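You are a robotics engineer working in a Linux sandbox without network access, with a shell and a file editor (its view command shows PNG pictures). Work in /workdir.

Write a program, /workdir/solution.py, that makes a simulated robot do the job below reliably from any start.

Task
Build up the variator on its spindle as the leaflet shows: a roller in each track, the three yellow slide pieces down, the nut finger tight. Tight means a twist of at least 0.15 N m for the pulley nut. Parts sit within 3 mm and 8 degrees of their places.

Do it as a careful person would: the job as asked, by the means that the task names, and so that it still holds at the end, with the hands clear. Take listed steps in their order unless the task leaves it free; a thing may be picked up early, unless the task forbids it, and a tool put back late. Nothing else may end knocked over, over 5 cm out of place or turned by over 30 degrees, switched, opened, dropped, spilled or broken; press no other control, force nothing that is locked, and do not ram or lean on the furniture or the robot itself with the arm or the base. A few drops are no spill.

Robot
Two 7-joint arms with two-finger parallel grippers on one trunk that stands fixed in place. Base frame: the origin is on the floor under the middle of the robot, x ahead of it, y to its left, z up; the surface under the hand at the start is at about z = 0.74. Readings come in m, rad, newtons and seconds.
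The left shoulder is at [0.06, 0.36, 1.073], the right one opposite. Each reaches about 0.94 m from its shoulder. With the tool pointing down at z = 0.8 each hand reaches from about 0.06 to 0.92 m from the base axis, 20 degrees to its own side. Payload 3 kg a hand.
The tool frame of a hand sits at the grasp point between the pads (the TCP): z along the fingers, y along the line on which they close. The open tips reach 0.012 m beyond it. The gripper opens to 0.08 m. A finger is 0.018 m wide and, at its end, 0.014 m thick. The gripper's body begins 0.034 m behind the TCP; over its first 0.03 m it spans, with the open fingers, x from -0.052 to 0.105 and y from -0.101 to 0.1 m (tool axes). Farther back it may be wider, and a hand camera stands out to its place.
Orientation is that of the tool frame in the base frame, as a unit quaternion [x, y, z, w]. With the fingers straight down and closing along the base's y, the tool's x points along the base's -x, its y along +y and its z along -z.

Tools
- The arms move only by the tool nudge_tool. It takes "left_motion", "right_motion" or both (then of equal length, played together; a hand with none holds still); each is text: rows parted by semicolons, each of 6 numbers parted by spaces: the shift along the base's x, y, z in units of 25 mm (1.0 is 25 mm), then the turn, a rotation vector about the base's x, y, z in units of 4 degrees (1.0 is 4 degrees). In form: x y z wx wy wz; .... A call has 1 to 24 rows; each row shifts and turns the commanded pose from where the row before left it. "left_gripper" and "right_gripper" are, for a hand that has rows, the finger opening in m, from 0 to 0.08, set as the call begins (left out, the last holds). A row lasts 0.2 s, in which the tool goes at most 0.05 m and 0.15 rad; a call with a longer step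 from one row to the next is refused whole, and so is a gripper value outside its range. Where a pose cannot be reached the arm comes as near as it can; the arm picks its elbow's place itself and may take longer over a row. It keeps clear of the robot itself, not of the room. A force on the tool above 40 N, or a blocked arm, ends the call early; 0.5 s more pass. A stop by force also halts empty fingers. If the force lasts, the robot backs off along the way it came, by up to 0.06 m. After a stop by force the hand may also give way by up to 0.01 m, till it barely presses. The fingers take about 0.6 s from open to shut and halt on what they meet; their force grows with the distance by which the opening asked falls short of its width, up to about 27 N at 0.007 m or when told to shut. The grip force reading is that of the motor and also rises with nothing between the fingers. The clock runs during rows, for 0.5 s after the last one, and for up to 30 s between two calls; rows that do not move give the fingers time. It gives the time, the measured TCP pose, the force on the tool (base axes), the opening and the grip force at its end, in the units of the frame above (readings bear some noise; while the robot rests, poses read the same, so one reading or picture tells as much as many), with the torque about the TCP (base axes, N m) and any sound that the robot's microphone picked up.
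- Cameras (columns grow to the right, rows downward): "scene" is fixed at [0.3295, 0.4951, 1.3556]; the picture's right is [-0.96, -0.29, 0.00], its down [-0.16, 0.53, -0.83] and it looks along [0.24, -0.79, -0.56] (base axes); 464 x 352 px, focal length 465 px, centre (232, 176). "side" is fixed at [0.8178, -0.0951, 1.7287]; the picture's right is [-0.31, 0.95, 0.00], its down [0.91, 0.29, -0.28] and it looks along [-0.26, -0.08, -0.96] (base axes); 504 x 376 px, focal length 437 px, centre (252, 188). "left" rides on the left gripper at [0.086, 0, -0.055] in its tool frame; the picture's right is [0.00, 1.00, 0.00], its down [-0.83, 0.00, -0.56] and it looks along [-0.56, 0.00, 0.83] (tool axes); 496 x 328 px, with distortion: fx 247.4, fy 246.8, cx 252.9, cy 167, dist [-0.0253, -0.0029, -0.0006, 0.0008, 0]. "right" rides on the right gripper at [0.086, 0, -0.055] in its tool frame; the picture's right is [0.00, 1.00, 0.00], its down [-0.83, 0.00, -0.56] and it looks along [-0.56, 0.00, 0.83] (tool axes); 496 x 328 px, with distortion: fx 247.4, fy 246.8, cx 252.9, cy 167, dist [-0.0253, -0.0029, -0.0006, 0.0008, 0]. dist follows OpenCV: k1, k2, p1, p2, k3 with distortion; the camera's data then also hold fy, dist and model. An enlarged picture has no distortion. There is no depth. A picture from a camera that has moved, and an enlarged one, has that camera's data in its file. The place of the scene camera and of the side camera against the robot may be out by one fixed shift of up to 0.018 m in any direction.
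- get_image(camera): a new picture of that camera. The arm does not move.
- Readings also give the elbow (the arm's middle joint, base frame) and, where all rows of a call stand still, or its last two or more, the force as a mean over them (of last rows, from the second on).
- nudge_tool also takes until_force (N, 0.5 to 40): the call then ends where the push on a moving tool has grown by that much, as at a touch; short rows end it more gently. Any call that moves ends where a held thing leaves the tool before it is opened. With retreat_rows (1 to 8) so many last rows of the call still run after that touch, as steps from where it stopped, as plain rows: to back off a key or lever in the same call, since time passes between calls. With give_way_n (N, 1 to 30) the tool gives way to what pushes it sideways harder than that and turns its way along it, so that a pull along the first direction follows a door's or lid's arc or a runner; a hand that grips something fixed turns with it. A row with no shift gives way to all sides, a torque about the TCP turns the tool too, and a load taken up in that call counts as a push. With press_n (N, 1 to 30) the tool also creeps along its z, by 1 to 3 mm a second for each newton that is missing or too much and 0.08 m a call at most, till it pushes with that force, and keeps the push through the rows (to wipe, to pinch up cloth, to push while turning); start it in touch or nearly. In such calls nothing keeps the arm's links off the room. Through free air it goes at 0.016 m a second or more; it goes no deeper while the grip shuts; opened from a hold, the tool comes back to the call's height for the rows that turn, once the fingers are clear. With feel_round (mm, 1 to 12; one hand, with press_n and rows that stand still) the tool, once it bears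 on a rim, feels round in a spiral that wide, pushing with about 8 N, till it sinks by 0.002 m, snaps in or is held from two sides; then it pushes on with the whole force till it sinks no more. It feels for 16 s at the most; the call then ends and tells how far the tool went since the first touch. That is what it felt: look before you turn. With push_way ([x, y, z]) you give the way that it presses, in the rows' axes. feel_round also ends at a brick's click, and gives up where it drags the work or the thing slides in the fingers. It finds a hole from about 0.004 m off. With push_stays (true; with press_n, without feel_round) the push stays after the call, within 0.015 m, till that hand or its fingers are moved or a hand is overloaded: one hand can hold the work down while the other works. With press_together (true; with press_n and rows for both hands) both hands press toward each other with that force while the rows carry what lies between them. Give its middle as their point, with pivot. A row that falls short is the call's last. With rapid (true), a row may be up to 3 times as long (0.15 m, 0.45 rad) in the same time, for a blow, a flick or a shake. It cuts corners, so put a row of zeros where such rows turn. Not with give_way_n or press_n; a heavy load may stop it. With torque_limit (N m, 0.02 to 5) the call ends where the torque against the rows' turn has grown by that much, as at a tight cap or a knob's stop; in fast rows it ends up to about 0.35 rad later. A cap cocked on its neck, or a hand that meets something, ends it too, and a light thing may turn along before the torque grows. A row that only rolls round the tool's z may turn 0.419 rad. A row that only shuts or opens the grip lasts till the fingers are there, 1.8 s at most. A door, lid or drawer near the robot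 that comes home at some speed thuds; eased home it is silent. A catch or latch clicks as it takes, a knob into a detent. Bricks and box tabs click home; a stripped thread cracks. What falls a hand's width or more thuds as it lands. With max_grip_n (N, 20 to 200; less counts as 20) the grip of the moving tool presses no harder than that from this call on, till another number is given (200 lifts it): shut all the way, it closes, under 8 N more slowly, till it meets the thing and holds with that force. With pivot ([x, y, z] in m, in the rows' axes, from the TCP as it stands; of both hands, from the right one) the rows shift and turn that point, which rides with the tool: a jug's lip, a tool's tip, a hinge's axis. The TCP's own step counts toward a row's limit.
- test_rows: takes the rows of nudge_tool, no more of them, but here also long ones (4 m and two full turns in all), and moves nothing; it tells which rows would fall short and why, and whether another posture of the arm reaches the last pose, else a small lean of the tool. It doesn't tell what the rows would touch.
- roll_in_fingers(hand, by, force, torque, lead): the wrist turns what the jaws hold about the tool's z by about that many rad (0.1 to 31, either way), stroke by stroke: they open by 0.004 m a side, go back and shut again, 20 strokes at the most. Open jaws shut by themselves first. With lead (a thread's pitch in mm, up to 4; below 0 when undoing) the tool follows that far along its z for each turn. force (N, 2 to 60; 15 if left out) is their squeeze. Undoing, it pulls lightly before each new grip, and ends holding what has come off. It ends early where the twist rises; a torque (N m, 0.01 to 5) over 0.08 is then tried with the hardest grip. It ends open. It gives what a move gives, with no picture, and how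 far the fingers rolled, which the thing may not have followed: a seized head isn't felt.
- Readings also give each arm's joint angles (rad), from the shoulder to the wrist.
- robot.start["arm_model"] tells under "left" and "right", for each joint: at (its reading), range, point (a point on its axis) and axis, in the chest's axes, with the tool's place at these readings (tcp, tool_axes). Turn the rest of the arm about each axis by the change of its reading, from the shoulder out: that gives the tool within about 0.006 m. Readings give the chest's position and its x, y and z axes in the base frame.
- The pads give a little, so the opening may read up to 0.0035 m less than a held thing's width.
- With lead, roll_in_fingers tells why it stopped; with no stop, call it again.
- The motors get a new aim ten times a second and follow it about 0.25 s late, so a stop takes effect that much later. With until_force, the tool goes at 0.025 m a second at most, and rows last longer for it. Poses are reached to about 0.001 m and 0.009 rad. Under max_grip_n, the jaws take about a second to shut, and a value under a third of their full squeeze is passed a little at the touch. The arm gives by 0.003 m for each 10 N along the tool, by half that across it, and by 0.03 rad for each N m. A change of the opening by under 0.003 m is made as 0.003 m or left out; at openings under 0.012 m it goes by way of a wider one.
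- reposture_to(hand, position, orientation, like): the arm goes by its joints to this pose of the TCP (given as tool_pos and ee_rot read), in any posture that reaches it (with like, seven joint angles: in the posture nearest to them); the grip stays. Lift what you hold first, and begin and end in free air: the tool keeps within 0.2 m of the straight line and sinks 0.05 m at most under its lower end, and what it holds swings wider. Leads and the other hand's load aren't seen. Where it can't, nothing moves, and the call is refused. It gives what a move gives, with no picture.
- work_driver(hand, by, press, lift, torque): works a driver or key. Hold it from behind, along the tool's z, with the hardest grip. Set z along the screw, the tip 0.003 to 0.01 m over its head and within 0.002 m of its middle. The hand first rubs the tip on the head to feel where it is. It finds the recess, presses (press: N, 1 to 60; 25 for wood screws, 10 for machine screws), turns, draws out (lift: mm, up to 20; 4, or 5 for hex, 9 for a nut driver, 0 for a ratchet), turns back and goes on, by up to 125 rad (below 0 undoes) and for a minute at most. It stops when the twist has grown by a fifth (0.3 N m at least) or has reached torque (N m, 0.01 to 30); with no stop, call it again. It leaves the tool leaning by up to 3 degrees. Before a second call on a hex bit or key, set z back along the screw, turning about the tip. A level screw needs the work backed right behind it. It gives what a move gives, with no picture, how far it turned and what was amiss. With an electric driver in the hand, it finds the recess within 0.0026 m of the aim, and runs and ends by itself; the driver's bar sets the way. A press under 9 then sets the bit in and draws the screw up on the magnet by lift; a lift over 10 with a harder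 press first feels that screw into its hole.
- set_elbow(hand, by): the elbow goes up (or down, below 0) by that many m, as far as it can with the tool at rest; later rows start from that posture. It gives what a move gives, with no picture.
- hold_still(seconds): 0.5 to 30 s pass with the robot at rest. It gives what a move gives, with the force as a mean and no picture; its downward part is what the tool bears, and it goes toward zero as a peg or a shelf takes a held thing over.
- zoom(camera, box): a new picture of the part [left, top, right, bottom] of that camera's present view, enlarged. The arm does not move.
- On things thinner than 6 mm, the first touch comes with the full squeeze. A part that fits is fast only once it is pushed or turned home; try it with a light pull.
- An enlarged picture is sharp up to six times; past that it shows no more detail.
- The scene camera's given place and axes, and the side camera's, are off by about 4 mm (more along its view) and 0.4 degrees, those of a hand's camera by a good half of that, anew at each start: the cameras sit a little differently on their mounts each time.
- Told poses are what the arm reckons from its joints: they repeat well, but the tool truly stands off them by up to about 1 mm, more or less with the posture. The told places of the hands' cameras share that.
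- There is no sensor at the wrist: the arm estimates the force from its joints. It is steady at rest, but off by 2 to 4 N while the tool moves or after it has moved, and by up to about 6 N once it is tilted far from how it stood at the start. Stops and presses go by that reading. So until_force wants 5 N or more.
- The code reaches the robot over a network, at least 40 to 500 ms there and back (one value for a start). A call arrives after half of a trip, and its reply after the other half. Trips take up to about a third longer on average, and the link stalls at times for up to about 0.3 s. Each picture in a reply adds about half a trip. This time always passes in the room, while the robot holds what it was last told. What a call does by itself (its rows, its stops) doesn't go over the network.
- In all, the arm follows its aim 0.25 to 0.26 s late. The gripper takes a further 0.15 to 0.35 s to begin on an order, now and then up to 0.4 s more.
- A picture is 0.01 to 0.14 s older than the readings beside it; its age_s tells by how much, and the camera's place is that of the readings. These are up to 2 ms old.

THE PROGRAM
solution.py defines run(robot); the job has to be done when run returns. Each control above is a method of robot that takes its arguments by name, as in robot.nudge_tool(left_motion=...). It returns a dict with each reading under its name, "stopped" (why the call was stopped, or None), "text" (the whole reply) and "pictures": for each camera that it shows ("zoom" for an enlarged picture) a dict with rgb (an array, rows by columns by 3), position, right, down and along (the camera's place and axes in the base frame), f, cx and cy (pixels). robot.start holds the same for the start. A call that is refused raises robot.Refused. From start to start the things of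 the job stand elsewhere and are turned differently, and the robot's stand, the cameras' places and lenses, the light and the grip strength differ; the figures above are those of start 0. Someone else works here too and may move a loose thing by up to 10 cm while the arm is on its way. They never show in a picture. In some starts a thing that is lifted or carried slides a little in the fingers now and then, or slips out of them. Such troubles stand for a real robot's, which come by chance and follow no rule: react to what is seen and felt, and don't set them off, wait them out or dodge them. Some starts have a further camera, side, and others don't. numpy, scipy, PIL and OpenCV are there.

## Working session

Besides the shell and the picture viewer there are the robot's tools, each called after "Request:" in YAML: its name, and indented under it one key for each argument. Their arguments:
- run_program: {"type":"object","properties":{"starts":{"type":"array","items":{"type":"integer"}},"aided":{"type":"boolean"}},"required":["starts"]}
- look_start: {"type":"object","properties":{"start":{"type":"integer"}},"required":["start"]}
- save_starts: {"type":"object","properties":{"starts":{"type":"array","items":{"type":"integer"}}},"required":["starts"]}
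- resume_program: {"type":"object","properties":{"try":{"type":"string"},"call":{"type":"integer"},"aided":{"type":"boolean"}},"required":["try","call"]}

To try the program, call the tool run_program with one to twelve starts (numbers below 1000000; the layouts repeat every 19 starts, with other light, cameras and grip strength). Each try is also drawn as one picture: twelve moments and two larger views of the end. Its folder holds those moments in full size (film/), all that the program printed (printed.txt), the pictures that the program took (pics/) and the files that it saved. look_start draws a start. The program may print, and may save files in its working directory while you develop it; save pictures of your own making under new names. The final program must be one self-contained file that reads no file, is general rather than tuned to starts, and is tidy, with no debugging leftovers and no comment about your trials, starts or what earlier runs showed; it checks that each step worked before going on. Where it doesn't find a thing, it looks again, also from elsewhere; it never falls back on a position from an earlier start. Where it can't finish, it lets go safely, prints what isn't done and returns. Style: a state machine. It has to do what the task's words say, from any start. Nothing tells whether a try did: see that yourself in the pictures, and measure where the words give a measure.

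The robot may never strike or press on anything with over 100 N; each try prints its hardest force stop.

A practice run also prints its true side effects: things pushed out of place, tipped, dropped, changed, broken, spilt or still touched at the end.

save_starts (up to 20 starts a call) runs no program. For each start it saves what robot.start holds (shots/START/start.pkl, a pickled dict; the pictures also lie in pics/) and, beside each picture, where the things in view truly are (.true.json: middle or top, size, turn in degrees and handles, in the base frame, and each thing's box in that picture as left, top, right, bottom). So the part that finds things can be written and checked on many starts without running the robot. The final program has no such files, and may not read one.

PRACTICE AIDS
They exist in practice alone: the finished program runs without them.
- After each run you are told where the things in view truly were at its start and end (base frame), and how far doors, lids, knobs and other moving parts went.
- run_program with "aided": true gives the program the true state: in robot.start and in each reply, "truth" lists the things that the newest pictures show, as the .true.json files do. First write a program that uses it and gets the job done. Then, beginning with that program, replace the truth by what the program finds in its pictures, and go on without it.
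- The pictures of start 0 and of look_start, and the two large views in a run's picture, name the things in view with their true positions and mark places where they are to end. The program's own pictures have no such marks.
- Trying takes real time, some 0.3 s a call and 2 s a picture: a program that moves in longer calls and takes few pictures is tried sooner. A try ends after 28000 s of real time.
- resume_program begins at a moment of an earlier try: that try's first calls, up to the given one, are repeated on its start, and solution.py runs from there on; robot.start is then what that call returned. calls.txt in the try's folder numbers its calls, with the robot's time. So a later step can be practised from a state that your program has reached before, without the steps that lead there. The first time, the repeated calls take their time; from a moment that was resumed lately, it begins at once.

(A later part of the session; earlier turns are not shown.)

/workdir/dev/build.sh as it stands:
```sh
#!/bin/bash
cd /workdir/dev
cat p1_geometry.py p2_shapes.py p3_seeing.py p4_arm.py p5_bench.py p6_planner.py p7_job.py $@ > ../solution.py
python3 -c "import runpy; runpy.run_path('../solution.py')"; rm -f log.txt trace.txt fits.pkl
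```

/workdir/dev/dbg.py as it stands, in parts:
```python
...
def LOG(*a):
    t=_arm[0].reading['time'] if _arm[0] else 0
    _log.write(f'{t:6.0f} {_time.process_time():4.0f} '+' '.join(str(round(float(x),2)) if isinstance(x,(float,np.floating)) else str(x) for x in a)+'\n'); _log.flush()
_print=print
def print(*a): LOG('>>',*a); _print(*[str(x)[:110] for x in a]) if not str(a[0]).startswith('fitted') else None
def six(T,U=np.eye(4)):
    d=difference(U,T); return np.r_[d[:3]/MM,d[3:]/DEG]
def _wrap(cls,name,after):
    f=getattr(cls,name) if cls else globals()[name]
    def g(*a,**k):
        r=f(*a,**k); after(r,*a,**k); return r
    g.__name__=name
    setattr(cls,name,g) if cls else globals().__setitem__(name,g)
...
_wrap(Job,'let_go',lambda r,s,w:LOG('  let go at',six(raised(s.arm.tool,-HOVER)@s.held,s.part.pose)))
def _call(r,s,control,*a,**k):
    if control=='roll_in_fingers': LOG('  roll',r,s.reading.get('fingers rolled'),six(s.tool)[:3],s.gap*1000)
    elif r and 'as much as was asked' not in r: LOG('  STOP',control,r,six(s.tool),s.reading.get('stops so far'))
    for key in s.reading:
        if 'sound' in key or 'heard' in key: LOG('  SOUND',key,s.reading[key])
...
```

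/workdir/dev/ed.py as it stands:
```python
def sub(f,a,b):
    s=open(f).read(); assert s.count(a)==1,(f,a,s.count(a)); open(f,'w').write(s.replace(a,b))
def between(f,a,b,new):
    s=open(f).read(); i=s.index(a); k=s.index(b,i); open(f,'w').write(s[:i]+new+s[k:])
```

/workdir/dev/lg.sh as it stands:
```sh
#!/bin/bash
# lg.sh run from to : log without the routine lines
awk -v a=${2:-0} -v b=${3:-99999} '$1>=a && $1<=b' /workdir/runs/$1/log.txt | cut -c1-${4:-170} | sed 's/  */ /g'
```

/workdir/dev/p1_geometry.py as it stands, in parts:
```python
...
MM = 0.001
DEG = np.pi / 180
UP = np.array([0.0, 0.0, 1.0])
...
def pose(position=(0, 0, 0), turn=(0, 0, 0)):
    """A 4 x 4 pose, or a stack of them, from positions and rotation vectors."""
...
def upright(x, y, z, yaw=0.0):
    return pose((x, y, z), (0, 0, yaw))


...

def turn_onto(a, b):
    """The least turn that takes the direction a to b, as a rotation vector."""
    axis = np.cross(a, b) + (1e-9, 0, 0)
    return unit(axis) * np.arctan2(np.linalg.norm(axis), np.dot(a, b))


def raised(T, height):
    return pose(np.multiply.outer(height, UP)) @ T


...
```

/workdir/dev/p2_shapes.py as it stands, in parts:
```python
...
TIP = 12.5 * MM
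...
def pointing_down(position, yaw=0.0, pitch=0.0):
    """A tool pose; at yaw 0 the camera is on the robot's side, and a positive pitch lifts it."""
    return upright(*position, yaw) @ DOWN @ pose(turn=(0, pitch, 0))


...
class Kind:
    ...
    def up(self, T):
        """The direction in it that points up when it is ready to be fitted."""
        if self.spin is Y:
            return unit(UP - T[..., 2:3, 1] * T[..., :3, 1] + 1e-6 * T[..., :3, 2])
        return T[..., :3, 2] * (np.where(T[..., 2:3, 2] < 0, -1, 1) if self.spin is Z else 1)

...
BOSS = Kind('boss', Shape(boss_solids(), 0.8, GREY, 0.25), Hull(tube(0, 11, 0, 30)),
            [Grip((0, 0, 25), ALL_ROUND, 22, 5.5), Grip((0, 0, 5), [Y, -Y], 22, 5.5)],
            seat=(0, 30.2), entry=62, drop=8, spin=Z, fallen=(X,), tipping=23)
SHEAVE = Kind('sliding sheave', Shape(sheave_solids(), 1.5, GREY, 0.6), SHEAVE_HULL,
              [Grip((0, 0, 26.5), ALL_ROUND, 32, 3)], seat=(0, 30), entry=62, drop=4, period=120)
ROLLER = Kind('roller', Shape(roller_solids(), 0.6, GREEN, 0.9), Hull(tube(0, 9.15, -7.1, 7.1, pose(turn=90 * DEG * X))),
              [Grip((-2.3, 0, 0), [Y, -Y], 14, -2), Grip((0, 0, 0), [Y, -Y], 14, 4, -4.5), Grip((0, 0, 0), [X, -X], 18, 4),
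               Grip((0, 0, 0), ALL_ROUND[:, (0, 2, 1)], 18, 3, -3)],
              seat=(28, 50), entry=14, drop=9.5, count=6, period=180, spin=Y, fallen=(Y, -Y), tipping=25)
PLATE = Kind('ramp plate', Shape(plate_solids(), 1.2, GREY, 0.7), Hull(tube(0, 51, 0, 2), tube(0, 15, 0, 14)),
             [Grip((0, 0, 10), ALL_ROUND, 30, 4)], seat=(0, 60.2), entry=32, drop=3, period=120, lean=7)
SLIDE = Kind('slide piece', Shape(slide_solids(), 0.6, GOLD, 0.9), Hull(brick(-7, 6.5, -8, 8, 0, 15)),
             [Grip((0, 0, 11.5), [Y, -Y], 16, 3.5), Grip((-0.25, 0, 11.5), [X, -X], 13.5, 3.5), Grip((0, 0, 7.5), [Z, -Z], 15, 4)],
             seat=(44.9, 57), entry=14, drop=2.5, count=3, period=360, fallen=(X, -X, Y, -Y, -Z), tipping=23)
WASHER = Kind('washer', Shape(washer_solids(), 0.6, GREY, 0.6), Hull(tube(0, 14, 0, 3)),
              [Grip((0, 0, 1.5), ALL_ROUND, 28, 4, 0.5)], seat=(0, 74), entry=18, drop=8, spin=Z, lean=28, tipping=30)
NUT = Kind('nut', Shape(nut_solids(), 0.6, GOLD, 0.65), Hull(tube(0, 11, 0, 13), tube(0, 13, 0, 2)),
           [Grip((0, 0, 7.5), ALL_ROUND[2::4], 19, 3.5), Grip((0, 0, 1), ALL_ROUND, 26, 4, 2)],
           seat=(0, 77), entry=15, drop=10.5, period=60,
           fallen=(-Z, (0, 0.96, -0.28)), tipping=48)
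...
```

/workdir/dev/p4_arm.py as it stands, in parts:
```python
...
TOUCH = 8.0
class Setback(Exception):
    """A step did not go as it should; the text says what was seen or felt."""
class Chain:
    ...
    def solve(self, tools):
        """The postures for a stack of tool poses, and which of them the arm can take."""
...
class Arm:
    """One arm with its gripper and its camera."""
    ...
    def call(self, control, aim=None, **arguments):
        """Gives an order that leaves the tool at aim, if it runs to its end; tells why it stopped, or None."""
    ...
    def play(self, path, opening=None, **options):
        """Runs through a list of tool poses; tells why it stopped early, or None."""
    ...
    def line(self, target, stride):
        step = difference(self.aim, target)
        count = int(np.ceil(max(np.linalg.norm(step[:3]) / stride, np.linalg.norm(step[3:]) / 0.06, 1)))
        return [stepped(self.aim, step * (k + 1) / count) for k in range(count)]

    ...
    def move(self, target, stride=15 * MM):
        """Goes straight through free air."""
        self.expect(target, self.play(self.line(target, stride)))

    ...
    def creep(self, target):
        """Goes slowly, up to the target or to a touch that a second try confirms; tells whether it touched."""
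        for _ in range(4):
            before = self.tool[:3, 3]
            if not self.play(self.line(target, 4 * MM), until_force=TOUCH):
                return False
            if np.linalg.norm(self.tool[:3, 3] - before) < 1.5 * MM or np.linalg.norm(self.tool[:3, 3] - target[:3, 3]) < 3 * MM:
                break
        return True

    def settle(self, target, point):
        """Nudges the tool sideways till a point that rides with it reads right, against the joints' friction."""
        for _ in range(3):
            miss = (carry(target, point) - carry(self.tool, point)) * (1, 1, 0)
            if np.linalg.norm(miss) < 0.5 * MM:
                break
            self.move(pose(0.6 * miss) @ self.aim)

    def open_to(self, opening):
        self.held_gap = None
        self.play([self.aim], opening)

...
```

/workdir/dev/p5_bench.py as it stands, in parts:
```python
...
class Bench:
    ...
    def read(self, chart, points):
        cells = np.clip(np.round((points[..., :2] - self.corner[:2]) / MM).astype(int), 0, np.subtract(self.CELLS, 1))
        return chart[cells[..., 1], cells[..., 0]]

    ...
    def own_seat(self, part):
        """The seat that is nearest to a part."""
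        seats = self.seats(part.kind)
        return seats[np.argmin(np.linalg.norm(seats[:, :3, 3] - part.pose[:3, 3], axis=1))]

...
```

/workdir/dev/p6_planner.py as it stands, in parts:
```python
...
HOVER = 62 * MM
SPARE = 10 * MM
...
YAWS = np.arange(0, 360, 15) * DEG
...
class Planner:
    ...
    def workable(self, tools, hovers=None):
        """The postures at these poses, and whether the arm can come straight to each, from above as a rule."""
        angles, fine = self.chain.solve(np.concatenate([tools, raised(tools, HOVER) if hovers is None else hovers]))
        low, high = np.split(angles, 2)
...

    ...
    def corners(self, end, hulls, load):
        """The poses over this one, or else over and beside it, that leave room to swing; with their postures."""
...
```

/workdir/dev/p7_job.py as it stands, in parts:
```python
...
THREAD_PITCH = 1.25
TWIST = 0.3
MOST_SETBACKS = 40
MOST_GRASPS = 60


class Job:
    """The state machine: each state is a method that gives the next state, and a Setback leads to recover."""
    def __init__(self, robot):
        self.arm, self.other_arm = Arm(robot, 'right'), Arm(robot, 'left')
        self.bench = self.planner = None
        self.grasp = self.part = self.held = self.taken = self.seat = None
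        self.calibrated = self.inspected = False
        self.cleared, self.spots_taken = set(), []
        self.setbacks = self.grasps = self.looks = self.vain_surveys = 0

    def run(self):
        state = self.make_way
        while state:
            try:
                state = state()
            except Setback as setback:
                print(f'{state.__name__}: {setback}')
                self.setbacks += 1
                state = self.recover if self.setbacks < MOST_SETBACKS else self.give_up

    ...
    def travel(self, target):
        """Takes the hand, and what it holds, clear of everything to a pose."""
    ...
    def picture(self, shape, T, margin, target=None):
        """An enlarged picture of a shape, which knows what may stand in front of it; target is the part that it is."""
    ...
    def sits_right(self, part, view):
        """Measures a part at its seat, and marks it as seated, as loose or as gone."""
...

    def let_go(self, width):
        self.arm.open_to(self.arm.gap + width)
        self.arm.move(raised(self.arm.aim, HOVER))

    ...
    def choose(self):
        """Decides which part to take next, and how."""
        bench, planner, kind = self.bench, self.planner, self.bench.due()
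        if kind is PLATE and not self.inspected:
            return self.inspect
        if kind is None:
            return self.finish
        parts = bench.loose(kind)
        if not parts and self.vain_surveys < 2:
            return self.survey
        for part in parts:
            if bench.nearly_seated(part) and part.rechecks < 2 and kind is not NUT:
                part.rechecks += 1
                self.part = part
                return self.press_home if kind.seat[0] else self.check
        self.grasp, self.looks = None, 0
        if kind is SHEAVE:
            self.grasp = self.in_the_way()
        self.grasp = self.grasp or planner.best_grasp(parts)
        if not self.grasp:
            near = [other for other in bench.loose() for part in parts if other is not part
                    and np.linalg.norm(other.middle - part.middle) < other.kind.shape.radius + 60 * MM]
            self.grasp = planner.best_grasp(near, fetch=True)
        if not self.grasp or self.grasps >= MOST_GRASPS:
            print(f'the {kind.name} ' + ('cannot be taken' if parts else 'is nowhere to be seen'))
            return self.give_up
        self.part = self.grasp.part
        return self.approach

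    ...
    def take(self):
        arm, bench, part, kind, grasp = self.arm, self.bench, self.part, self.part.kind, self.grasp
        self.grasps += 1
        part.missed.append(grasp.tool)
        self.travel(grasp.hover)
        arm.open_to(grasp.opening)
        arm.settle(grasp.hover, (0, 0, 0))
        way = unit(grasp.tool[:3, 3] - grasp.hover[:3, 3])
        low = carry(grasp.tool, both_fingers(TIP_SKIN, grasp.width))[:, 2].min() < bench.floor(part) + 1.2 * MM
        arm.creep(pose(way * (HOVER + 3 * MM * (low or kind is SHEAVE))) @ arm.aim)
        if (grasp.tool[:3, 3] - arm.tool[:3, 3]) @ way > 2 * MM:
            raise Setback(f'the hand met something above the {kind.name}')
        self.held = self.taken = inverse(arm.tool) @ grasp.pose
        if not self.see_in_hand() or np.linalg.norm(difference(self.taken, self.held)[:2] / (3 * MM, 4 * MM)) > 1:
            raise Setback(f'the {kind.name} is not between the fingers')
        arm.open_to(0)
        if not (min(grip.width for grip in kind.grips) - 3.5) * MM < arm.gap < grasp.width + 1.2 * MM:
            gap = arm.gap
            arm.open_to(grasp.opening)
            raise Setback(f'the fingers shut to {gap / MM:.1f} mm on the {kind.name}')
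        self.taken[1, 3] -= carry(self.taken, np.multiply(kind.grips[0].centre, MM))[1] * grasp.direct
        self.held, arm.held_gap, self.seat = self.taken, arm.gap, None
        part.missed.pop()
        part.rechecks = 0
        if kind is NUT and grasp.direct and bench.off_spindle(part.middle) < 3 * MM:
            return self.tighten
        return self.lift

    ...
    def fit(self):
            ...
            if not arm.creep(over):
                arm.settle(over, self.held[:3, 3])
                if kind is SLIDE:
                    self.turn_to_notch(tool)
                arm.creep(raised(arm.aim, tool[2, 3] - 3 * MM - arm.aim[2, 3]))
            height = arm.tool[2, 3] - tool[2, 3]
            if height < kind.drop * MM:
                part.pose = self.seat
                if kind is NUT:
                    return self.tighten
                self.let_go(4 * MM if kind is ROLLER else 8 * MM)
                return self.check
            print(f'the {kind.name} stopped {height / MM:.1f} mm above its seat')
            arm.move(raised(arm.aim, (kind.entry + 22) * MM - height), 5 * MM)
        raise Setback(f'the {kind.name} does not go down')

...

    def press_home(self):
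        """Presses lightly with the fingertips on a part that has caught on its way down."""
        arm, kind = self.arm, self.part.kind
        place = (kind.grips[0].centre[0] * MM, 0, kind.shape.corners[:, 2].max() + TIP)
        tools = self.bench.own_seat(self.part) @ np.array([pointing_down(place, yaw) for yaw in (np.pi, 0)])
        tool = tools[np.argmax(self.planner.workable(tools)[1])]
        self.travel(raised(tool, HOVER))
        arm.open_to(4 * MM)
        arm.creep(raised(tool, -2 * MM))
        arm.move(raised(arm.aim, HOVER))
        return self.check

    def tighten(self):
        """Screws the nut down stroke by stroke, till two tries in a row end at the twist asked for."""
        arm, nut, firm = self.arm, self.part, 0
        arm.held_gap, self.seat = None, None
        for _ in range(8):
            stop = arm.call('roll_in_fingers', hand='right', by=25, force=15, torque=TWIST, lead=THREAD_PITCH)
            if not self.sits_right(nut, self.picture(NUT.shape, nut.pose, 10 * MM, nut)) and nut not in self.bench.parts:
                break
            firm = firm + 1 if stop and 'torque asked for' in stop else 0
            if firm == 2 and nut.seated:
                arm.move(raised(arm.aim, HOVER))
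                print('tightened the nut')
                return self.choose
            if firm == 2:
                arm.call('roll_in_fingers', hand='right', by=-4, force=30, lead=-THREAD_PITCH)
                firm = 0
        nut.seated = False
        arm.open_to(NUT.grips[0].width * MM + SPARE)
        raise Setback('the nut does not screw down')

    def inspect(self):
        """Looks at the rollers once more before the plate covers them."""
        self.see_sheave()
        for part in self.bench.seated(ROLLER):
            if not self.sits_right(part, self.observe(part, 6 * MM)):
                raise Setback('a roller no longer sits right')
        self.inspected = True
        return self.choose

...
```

Request:
resume_program:
  try: "029_start9"
  call: 399

```text
start 9: the program ran to its end; ended at 744 s after 20 calls; force stops 0; side effects: none; picture: runs/031_start9/film.png
truly, at the start (base frame, m): pulley boss middle [0.523, -0.103, 0.755], turned -99.0 degrees; sliding sheave middle [0.55, -0.338, 0.76], turned -100.0 degrees; roller weight middle [0.311, -0.004, 0.749], turned -86.0 degrees; roller weight middle [0.387, -0.199, 0.749], turned -61.0 degrees; roller weight middle [0.679, -0.217, 0.749], turned -53.0 degrees; roller weight middle [0.399, -0.133, 0.749], turned 124.0 degrees; roller weight middle [0.631, -0.108, 0.749], turned -38.0 degrees; roller weight middle [0.304, -0.165, 0.749], turned 84.0 degrees; ramp plate middle [0.324, -0.281, 0.754], turned 86.0 degrees; slide piece middle [0.394, -0.007, 0.748], turned 168.0 degrees; slide piece middle [0.638, 0.007, 0.748], turned -54.0 degrees; slide piece middle [0.653, -0.308, 0.748], turned -25.0 degrees; pulley washer middle [0.574, -0.222, 0.741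], turned -71.0 degrees; pulley nut middle [0.639, -0.063, 0.747], turned 57.0 degrees; steel plate middle [0.465, 0.117, 0.751], turned -90.0 degrees; steel plate middle [0.59, 0.117, 0.751], turned -90.0 degrees
truly, at the end (base frame, m): pulley boss middle [0.483, -0.185, 0.785], turned -113.0 degrees; sliding sheave middle [0.483, -0.185, 0.79], turned -93.0 degrees; roller weight middle [0.484, -0.157, 0.79], turned -93.0 degrees; roller weight middle [0.507, -0.2, 0.79], turned -33.0 degrees; roller weight middle [0.481, -0.213, 0.79], turned -93.0 degrees; roller weight middle [0.459, -0.169, 0.79], turned 147.0 degrees; roller weight middle [0.458, -0.197, 0.79], turned 27.0 degrees; roller weight middle [0.508, -0.172, 0.79], turned -153.0 degrees; ramp plate middle [0.483, -0.185, 0.807], turned 26.0 degrees; slide piece middle [0.439, -0.182, 0.804], turned 177.0 degrees; slide piece middle [0.507, -0.148, 0.804], turned 57.0 degrees; slide piece middle [0.503, -0.224, 0.804], turned -63.0 degrees; pulley washer middle [0.483, -0.185, 0.815], turned -77.0 degrees; pulley nut middle [0.483, -0.185, 0.823], turned 109.0 degrees; steel plate middle [0.465, 0.117, 0.751], turned -90.0 degrees; friction plate middle [0.341, 0.343, 0.752], turned -90.0 degrees
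start -22.2 0.02 [ 482.7 -184.9  834.4]
the twist at the wrist rose to the torque asked for 0.733 -22.3 0.21 834.2 -1.15
[('shut', 18.6, 0.19, 0.21, 20.8), ((-2.5), 0.34, 18.6), ((-5.3), 0.36, 18.6), ((-8.4), 0.25, 18.6)]
[((-11.4), 0.28, 18.6), ((-14.5), 0.34, 18.6), ((-17.4), 0.34, 18.6), ((-20.4), 0.41, 18.9)]
after 19.6 0.19
[('shut', 18.6, 0.16, 0.11, 21.3), ((-2.8), 0.45, 18.7)]
after 19.0 0.15
```

```bash
cd /workdir/runs; grep -h ">>" 02[6-9]*/log.txt | grep -v "fitted\|tightened\|variator is" | sed 's/^ *[0-9]* *[0-9]* >> //; s/[0-9.]\+/N/g' | sort | uniq -c | sort -rn; grep -B4 -A3 "left the fingers\|SOUND" 02[6-9]*/log.txt | cut -c1-190 | sed 's/  */ /g' | head -50
```

```text
     27 set the roller aside
     13 set the slide piece aside
     12 the roller stopped N mm above its seat
      9 fit: the roller sits N mm and N degrees off in the fingers
      6 take: the part left the fingers
      6 set the washer aside
      5 set the ramp plate aside
      5 inspect: the slide piece no longer sits right
      4 the roller cannot be taken
      4 check: the roller does not sit right
      3 tighten: the nut does not screw down
      3 fit: the part left the fingers
      3 approach: the washer is not where it was
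      2 the slide piece stopped N mm above its seat
      2 set the boss aside
      2 inspect: the washer no longer sits right
      2 fit: the washer sits N mm and N degrees off in the fingers
      2 fit: the roller does not go down
      1 take: the sliding sheave is not between the fingers
      1 take: the roller is not between the fingers
      1 take: the ramp plate is not between the fingers
      1 take: the nut is not between the fingers
      1 take: the hand met something above the ramp plate
      1 take: the boss is not between the fingers
      1 take: stopped in row N (right hand): the arm was blocked; the commanded pose is now the measured one
      1 set_aside: the ramp plate met something above the table
      1 set the nut aside
      1 inspect: a roller no longer sits right
      1 approach: the boss is not where it was
026_start0/log.txt- 633 75 choose approach ('nut', 4, 'direct', [493.0, -245.0, 756.0], 'yaw', 75, 'lean', 0)
026_start0/log.txt- 637 76 looks nut 0.63 True
026_start0/log.txt- 637 76 approach take [ 493.5 -243. 740. 0. -0. 15.5] True ('nut', 0, 'direct', [493.0, -243.0, 756.0], 'yaw', 76, 'lean', 0)
026_start0/log.txt- 644 76 in hand True 0.76 [ 0.9 -0.3 -1.2 -0. -0.1 -0. ]
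026_start0/log.txt: 648 76 >> take: the part left the fingers
026_start0/log.txt- 653 78 looks slide piece 0.37 True
026_start0/log.txt- 653 78 looks nut 0.74 True
026_start0/log.txt- 658 79 survey [] [('nut', 509, -232, 747, 4, 0, 0.74)]
--
027_start3/log.txt- 89 27 choose approach ('sliding sheave', 1, 'direct', [710.0, -393.0, 777.0], 'yaw', -5, 'lean', 0)
027_start3/log.txt- 91 29 looks sliding sheave 0.54 True
027_start3/log.txt- 91 29 approach take [ 708.6 -394.4 741.4 0. 0. 69.8] True ('sliding sheave', 0, 'direct', [709.0, -394.0, 777.0], 'yaw', -5, 'lean', 0)
027_start3/log.txt- 98 30 in hand True 0.62 [ 0.5 -0.1 0.6 -0. 0. 0. ]
027_start3/log.txt: 102 30 >> take: the part left the fingers
027_start3/log.txt- 106 32 looks sliding sheave 0.16 False
027_start3/log.txt- 106 33 looks ramp plate 0.67 False
027_start3/log.txt- 106 35 looks sliding sheave 0.63 True
--
027_start3/log.txt- 129 49 choose approach ('sliding sheave', 1, 'direct', [709.0, -394.0, 777.0], 'yaw', -21, 'lean', 0)
027_start3/log.txt- 134 51 looks sliding sheave 0.57 True
027_start3/log.txt- 134 51 approach take [ 708.3 -394.6 741.4 0. 0. 69. ] True ('sliding sheave', 0, 'direct', [708.0, -395.0, 777.0], 'yaw', -21, 'lean', 0)
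027_start3/log.txt- 144 52 in hand True 0.63 [ 0.2 -0.2 0.3 0.1 0. -0. ]
027_start3/log.txt: 148 52 >> take: the part left the fingers
027_start3/log.txt- 152 55 looks sliding sheave 0.14 True
027_start3/log.txt- 152 56 looks ramp plate 0.67 False
027_start3/log.txt- 152 57 looks sliding sheave 0.64 True
--
027_start3/log.txt- 180 74 looks sliding sheave 0.62 False
027_start3/log.txt- 184 75 approach take [ 709.2 -395. 739.9 -0.3 -0.1 68.9] False ('sliding sheave', 1, 'direct', [709.0, -395.0, 776.0], 'yaw', -51, 'lean', 0)
027_start3/log.txt- 191 76 in hand True 0.61 [ 0. 0.2 -0.1 0.1 0.3 -0. ]
027_start3/log.txt- 196 76 taken 31.2
027_start3/log.txt: 198 76 >> fit: the part left the fingers
027_start3/log.txt- 202 80 sits sliding sheave False 0.13 [-4.2 -4. 1.5 0.4 58.9]
027_start3/log.txt- 208 83 looks sliding sheave 0.16 False
027_start3/log.txt- 208 84 looks ramp plate 0.68 False
--
027_start3/log.txt- 231 101 choose approach ('sliding sheave', 1, 'direct', [696.0, -353.0, 777.0], 'yaw', -7, 'lean', 0)
027_start3/log.txt- 237 104 looks sliding sheave 0.53 True
027_start3/log.txt- 237 104 approach take [ 694.8 -353.4 741.4 0. 0. 112.9] True ('sliding sheave', 0, 'direct', [695.0, -353.0, 777.0], 'yaw', -7, 'lean', 0)
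027_start3/log.txt- 245 105 in hand True 0.63 [ 0.3 -0.1 0.4 0. 0.1 0.1]
027_start3/log.txt: 249 105 >> take: the part left the fingers
027_start3/log.txt- 253 107 looks sliding sheave 0.14 True
027_start3/log.txt- 253 108 looks ramp plate 0.67 False
027_start3/log.txt- 253 110 looks sliding sheave 0.63 True
--
027_start3/log.txt- 278 127 choose approach ('sliding sheave', 1, 'direct', [696.0, -353.0, 777.0], 'yaw', -22, 'lean', 0)
027_start3/log.txt- 283 129 looks sliding sheave 0.53 True
027_start3/log.txt- 283 129 approach take [ 694.9 -354.1 741.4 0. 0. 112.9] True ('sliding sheave', 0, 'direct', [695.0, -354.0, 777.0], 'yaw', -22, 'lean', 0)
027_start3/log.txt- 292 131 in hand True 0.62 [0.5 0.7 0.5 0. 0.1 0. ]
027_start3/log.txt: 295 131 >> take: the part left the fingers
```

```bash
cd /workdir/dev; t=$(grep STOP ../runs/029_start11/log.txt | head -1 | awk '{print $1}'); ./lg.sh 029_start11 $((t-22)) $((t+12)) 260; awk -v t=$t '$1>=t-10 && $1<=t+6' ../runs/029_start11/trace.txt | sed 's/  */ /g' | cut -c1-330
```

```text
 88 22 let go at [-1. -0.3 -2.8 0. 0.2 -0. ]
 88 22 sits boss True 0.78 [-0.6 0.3 -0.2 0.2 0. ]
 88 22 >> fitted the boss
 88 22 choose approach ('slide piece', 46, 'fetch', [494.0, -303.0, 762.0], 'yaw', -39, 'lean', 0)
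 92 23 looks slide piece 0.68 True
 92 23 approach take [ 493.6 -303.8 740.7 0. -0. -127.8] True ('slide piece', 45, 'fetch', [494.0, -304.0, 762.0], 'yaw', -38, 'lean', 0)
 101 23 in hand True 0.73 [-0.5 0.3 -0.6 0.1 -0.7 -0.2]
 102 23 taken 12.7
 104 24 in hand True 0.71 [-0.4 0.2 -0.4 -0.8 -0.7 -0.3]
 110 24 STOP nudge_tool stopped in row 9 (right hand): the force on the tool passed its limit at 40 N (the readings are from after the stop); the commanded pose is now the measured one [ 533.6 -434.1 761.8 -89.6 -155.5 -0.9] 1, the hardest at 40 N
 111 24 creep True [ 0.3 0.1 4. 0.1 -0.2 0.1] [ 1.1 -0.7 0.2]
 114 24 let go at [-0.7 0.4 1.2 0.5 -0.9 0. ]
 114 24 >> set the slide piece aside
 114 24 choose approach ('sliding sheave', 1, 'direct', [664.0, -461.0, 777.0], 'yaw', -54, 'lean', 0)
 115 26 looks sliding sheave 0.6 True
 115 26 approach take [ 664.5 -461.7 740.7 0. -0. 111.3] True ('sliding sheave', 0, 'direct', [665.0, -462.0, 777.0], 'yaw', -54, 'lean', 0)
 100.8 r nudge tool [ 493.9 -303.4 761.1] yaw -38 aim-tool [-0.2 -0.1 0.6 -0. -0.1 -0. ] F [-0.3 -0.9 1.2] gap 24.0 q [0.13, 0.4, 0.0, 2.56, 0.0, 0.18, 0.78] ['until_force'] 
 102.2 r nudge tool [ 493.8 -303.4 761.5] yaw -38 aim-tool [-0.1 -0.1 0.2 0. -0. -0. ] F [-0.4 -0.8 1.8] gap 12.7 q [0.13, 0.4, 0.0, 2.56, 0.0, 0.18, 0.79] ['right_gripper'] 
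 104.2 r nudge tool [ 493.5 -303.3 792.2] yaw -38 aim-tool [ 0.2 -0.2 0.5 0. -0. -0. ] F [ 0. 0.3 -0.5] gap 12.7 q [0.13, 0.3, 0.0, 2.58, 0.0, 0.26, 0.78] [] 
 106.1 r nudge tool [ 492.9 -303.3 841.8] yaw -38 aim-tool [ 0.8 -0.2 0.9 -0. -0.1 -0. ] F [-1.1 0.6 -0.7] gap 12.4 q [0.13, 0.15, -0.0, 2.61, 0.0, 0.39, 0.79] [] 
 107.3 r repos tool [ 533.9 -434.4 790.3] yaw -60 aim-tool [-0.3 0.1 0.5 -0.1 0.2 0. ] F [-0.4 0.1 -0.2] gap 12.4 q [0.04, 0.39, -0.16, 2.44, 0.23, 0.34, 0.72] [] 
 109.7 r nudge tool [ 533.6 -434.1 761.8] yaw -60 aim-tool [0. 0. 0. 0. 0. 0.] F [0.5 0.2 0.6] gap 12.4 q [0.01, 0.47, -0.13, 2.42, 0.26, 0.28, 0.69] ['until_force'] stopped in row 9 (right hand): the force on the tool passed its limit at 40 N (the readings are from after the stop); the commanded pose is now the measured one
 110.9 r nudge tool [ 533.9 -434.2 761.8] yaw -60 aim-tool [0. 0. 0. 0. 0. 0.] F [ 1.1 -0.7 0.2] gap 12.4 q [0.01, 0.47, -0.13, 2.41, 0.26, 0.28, 0.69] ['until_force'] stopped in row 2 (right hand): the force on the tool changed by as much as was asked; the commanded pose now lies on the row's line, as far along as the tool got
 112.1 r nudge tool [ 533.9 -434.1 761.7] yaw -60 aim-tool [ 0. -0.1 0.1 0. 0. 0. ] F [ 0.6 -0.7 0.3] gap 22.4 q [0.01, 0.47, -0.13, 2.41, 0.26, 0.28, 0.69] ['right_gripper'] 
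 113.7 r nudge tool [ 533.1 -433.9 823.9] yaw -60 aim-tool [ 0.8 -0.3 -0.1 0. 0. 0. ] F [ 0.1 -0.4 0.2] gap 22.4 q [0.07, 0.29, -0.2, 2.46, 0.18, 0.41, 0.76] [] 
 115.3 r repos tool [ 664.3 -461.8 838.1] yaw -54 aim-tool [-0.2 0.7 0.6 0.1 -0.3 0.2] F [-0.6 -0.4 1.2] gap 22.4 q [0.02, 0.54, -0.19, 1.97, 0.15, 0.65, 0.68] [] 
```

```bash
cd /workdir/dev; cat > /tmp/e.py <<'EOF'
import sys; sys.path.insert(0,'.')
from ed import *
sub('p4_arm.py',"""            before = self.tool[:3, 3]
            if not self.play(self.line(target, 4 * MM), until_force=TOUCH):
                return False
            if np.linalg.norm(self.tool[:3, 3] - before) < 1.5 * MM or np.linalg.norm(self.tool[:3, 3] - target[:3, 3]) < 3 * MM:
                break
""","""            before, path = self.tool, self.line(target, 2 * MM)
            if not self.play(path[1:-5:2] + path[-5:], until_force=TOUCH):
                return False
            if apart(self.tool, before) < 1.5 * MM or apart(self.tool, target) < 3 * MM:
                break
""")
sub('p1_geometry.py',"def turn_onto(a, b):","""def apart(T, U):
    return np.linalg.norm(U[..., :3, 3] - T[..., :3, 3], axis=-1)


def turn_onto(a, b):""")
between('p7_job.py',"    def press_home(self):","    def inspect(self):",'''    def press_home(self):
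        """Presses lightly with the fingertips on a part that has caught on its way down, and strokes it upright."""
        arm, part, kind = self.arm, self.part, self.part.kind
        place = (kind.grips[0].centre[0] * MM, 0, kind.shape.corners[:, 2].max() + TIP)
        tools = self.bench.own_seat(part) @ np.array([pointing_down(place, yaw) for yaw in (np.pi, 0)])
        lean = kind.up(part.pose) * (10 * MM, 10 * MM, 0) * (kind is ROLLER)
        tool = pose(lean * (part.rechecks % 2)) @ tools[np.argmax(self.planner.workable(tools)[1])]
        self.travel(raised(tool, HOVER))
        arm.open_to(0)
        arm.creep(raised(tool, -2 * MM))
        if arm.tool[2, 3] > tool[2, 3] + 1.5 * MM and np.linalg.norm(lean) > 1 * MM:
            arm.play(arm.line(pose(-2 * lean) @ arm.aim, 1 * MM), press_n=5)
            arm.aim = arm.tool
        arm.move(raised(arm.aim, HOVER))
        return self.check

    def screw(self):
        """Runs the nut down its thread, stroke by stroke; if it binds on the way, it is undone a little."""
        arm, nut, binds = self.arm, self.part, 0
        arm.held_gap, self.seat = None, None
        while self.screwings < MOST_SCREWINGS:
            self.screwings += 1
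            was_down = nut.seated
            stop = arm.call('roll_in_fingers', hand='right', by=25, force=15, torque=0.2, lead=THREAD_PITCH)
            if self.sits_right(nut, self.picture(NUT.shape, nut.pose, 10 * MM, nut)) and (stop or was_down):
                return self.tighten
            if nut not in self.bench.parts or stop and 'hold nothing' in stop:
                break
            binds = binds + 1 if stop else 0
            if binds == 2:
                arm.call('roll_in_fingers', hand='right', by=-4, force=30, lead=-THREAD_PITCH)
                binds = 0
        nut.seated = False
        arm.open_to(NUT.grips[0].width * MM + SPARE)
        raise Setback('the nut does not screw down')

    def tighten(self):
        """Turns the nut by its flats with the full squeeze.

        Once it stands it levers the jaws apart, which takes a twist of at least the squeeze times a flat's length.
        """
        arm, nut, grip = self.arm, self.part, NUT.grips[0]
        nut.seated = False
        place = np.multiply(grip.centre, MM) + (TIP - grip.bite * MM) * UP
        tools = nut.pose @ np.array([pointing_down(place, yaw) for yaw in YAWS[::4]])
        stroke = pose(turn=24 * DEG * Z)
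        angles, fine = arm.chain.solve(tools)
        fine &= arm.chain.solve(tools @ stroke)[1]
        tool = tools[np.argmin(np.where(fine, np.abs(angles[:, 6] - arm.angles[6]), np.inf))]
        arm.open_to(grip.width * MM + SPARE)
        arm.move(tool, 3 * MM)
        arm.settle(tool, (0, 0, 0))
        arm.open_to(0)
        on_flats, squeeze = arm.gap, arm.reading['right_gripper_force']
        arm.play(arm.line(arm.aim @ stroke, 1 * MM), torque_limit=0.8)
        twist = squeeze * FLAT * (arm.gap > on_flats + 0.8 * MM > grip.width * MM - 1.5 * MM)
        arm.open_to(grip.width * MM + SPARE)
        if not self.sits_right(nut, self.picture(NUT.shape, nut.pose, 10 * MM, nut)) or twist < TIGHT:
            return self.screw
        arm.move(raised(arm.aim, HOVER))
        print(f'tightened the nut with {twist:.2f} N m or more')
        return self.choose

''')
s=open('p7_job.py').read().replace("return self.tighten\n        return self.lift","return self.screw\n        return self.lift").replace("                if kind is NUT:\n                    return self.tighten","                if kind is NUT:\n                    return self.screw")
s=s.replace("TWIST = 0.3\n","FLAT = 11 * MM\nTIGHT = 0.15\n").replace("MOST_GRASPS = 60\n","MOST_GRASPS = 60\nMOST_SCREWINGS = 20\n").replace("self.setbacks = self.grasps = self.looks","self.setbacks = self.grasps = self.screwings = self.looks")
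s=s.replace("part.rechecks < 2 and","part.rechecks < 4 and")
open('p7_job.py','w').write(s)
EOF
python3 /tmp/e.py; grep -n "self.screw\|self.tighten" p7_job.py; grep -h "gripper_force" -o ../runs/029*/*.txt | head -1
```

```text
28:        self.setbacks = self.grasps = self.screwings = self.looks = self.vain_surveys = 0
319:            return self.screw
389:                    return self.screw
436:        while self.screwings < MOST_SCREWINGS:
437:            self.screwings += 1
441:                return self.tighten
474:            return self.screw
```

```bash
cd /workdir/dev; cat > /tmp/e.py <<'EOF'
import sys; sys.path.insert(0,'.')
from ed import *
f='p7_job.py'
sub(f,"""        arm, nut, binds = self.arm, self.part, 0
""","""        arm, nut, down, binds = self.arm, self.part, False, 0
""")
sub(f,"""            was_down = nut.seated
""","")
sub(f,"""            if self.sits_right(nut, self.picture(NUT.shape, nut.pose, 10 * MM, nut)) and (stop or was_down):
""","""            was_down, down = down, self.nut_is_down()
            if down and (stop or was_down):
""")
sub(f,"""                binds = 0
        nut.seated = False
""","""                binds = 0
""")
sub(f,"""        arm, nut, grip = self.arm, self.part, NUT.grips[0]
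        nut.seated = False
""","""        arm, nut, grip = self.arm, self.part, NUT.grips[0]
""")
sub(f,"""        if not self.sits_right(nut, self.picture(NUT.shape, nut.pose, 10 * MM, nut)) or twist < TIGHT:
            return self.screw
        arm.move(raised(arm.aim, HOVER))
""","""        if not self.nut_is_down() or twist < TIGHT:
            return self.screw
        nut.seated = True
        arm.move(raised(arm.aim, HOVER))
""")
sub(f,"""    def let_go(self, width):""",'''    def nut_is_down(self):
        """Measures the nut between the open fingers; it counts as seated only once it is tight."""
        nut = self.part
        down = self.sits_right(nut, self.picture(NUT.shape, nut.pose, 10 * MM, nut))
        nut.seated = False
        return down

    def let_go(self, width):''')
s=open(f).read().replace("except Setback as setback:","except MISHAPS as setback:").replace("MOST_SETBACKS = 40","MISHAPS = (Setback, ValueError, IndexError, cv2.error)\nMOST_SETBACKS = 40")
open(f,'w').write(s)
sub('dbg.py',"def print(*a): LOG('>>',*a); _print","""import sys as _sys, traceback as _tb
def print(*a):
    if _sys.exc_info()[1] is not None and not isinstance(_sys.exc_info()[1],Setback): LOG('EXC',_tb.format_exc()); _print('EXC')
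    LOG('>>',*a); _print""")
sub('dbg.py',"if not str(a[0]).startswith('fitted') else None","if not str(a[0]).startswith(('fitted','set the')) and not QUIET or str(a[0]).startswith(('not fit','the vari')) else None\nQUIET=False")
sub('dbg.py',"def _call(r,s,control,*a,**k):\n","def _call(r,s,control,*a,**k):\n    if 'torque_limit' in k: LOG('  turn',r,s.gap*1000,s.reading['right_gripper_force'],s.reading['right_ft_torque'][2])\n")
EOF
python3 /tmp/e.py
cat > stress.py <<'EOF'

# ---- stress: forced drops and tilted releases
QUIET=True; MOST_SETBACKS=22
_rng=[None]; _job=[None]; _plan={}
def _init(r,s,robot):
    _job[0]=s; _rng[0]=g=np.random.default_rng(int(np.asarray(robot.start['pictures']['right']['rgb']).sum())+SALT)
    for k in g.choice(len(DROPS),NDROPS,replace=False): _plan[DROPS[k]]=int(g.integers(1,5))
    _plan['tilt']=set(g.choice(np.arange(1,7),NTILTS,replace=False).tolist()); _plan['n']=0
    LOG('PLAN',{getattr(k,'name',k):v for k,v in _plan.items()})
SALT=0; DROPS=[BOSS,ROLLER,PLATE,SLIDE,WASHER,NUT,SHEAVE]; NDROPS=3; NTILTS=2
_wrap(Job,'__init__',_init)
_call0=Arm.call
def _dropping(s,control,*a,**k):
    j=_job[0]
    if s.held_gap and j.part.kind in _plan:
        _plan[j.part.kind]-=1
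        if _plan[j.part.kind]<0:
            del _plan[j.part.kind]; LOG('DROP',j.part.kind.name,six(s.tool@j.held)[:3])
            s.robot.nudge_tool(right_motion='0 0 0 0 0 0',right_gripper=min(0.08,s.gap+0.006)); s.robot.nudge_tool(right_motion='0 0 0 0 0 0',right_gripper=0)
    return _call0(s,control,*a,**k)
Arm.call=_dropping
_let_go0=Job.let_go
def _tilted(s,width):
    if s.part.kind is ROLLER and s.seat is not None:
        _plan['n']+=1
        if _plan['n'] in _plan['tilt']:
            g=_rng[0]; a=g.uniform(12,24)*g.choice([-1,1]); arm=s.arm
            h=max(0,11*MM-((arm.tool@s.held)[2,3]-s.seat[2,3])); arm.move(raised(arm.aim,h),3*MM)
            p=(arm.tool@s.held)[:3,3]-9*MM*UP; arm.play(arm.line(pose(p,a*DEG*s.seat[:3,0])@pose(-p)@arm.aim,2*MM),until_force=10); LOG('TILT',a)
    _let_go0(s,width)
Job.let_go=_tilted
EOF
./build.sh dbg.py stress.py; timeout 500 python3 c2.py | tail -5
```

```text
nut None plate F97/0 put0:0 D2/0 t4
nut [-0.0, -0.0, -1.0] mat F81/25 put45:110 F94/25 put40:41 D2/0 t2
nut [-0.0, -0.0, -1.0] plate F103/35 put45:100 F103/15 put45:46 D2/0 t2
nut [0.0, 1.0, -0.3] mat F99/35 put25:46 D2/0 t1
nut [0.0, 1.0, -0.3] plate NOGRASP t0
```

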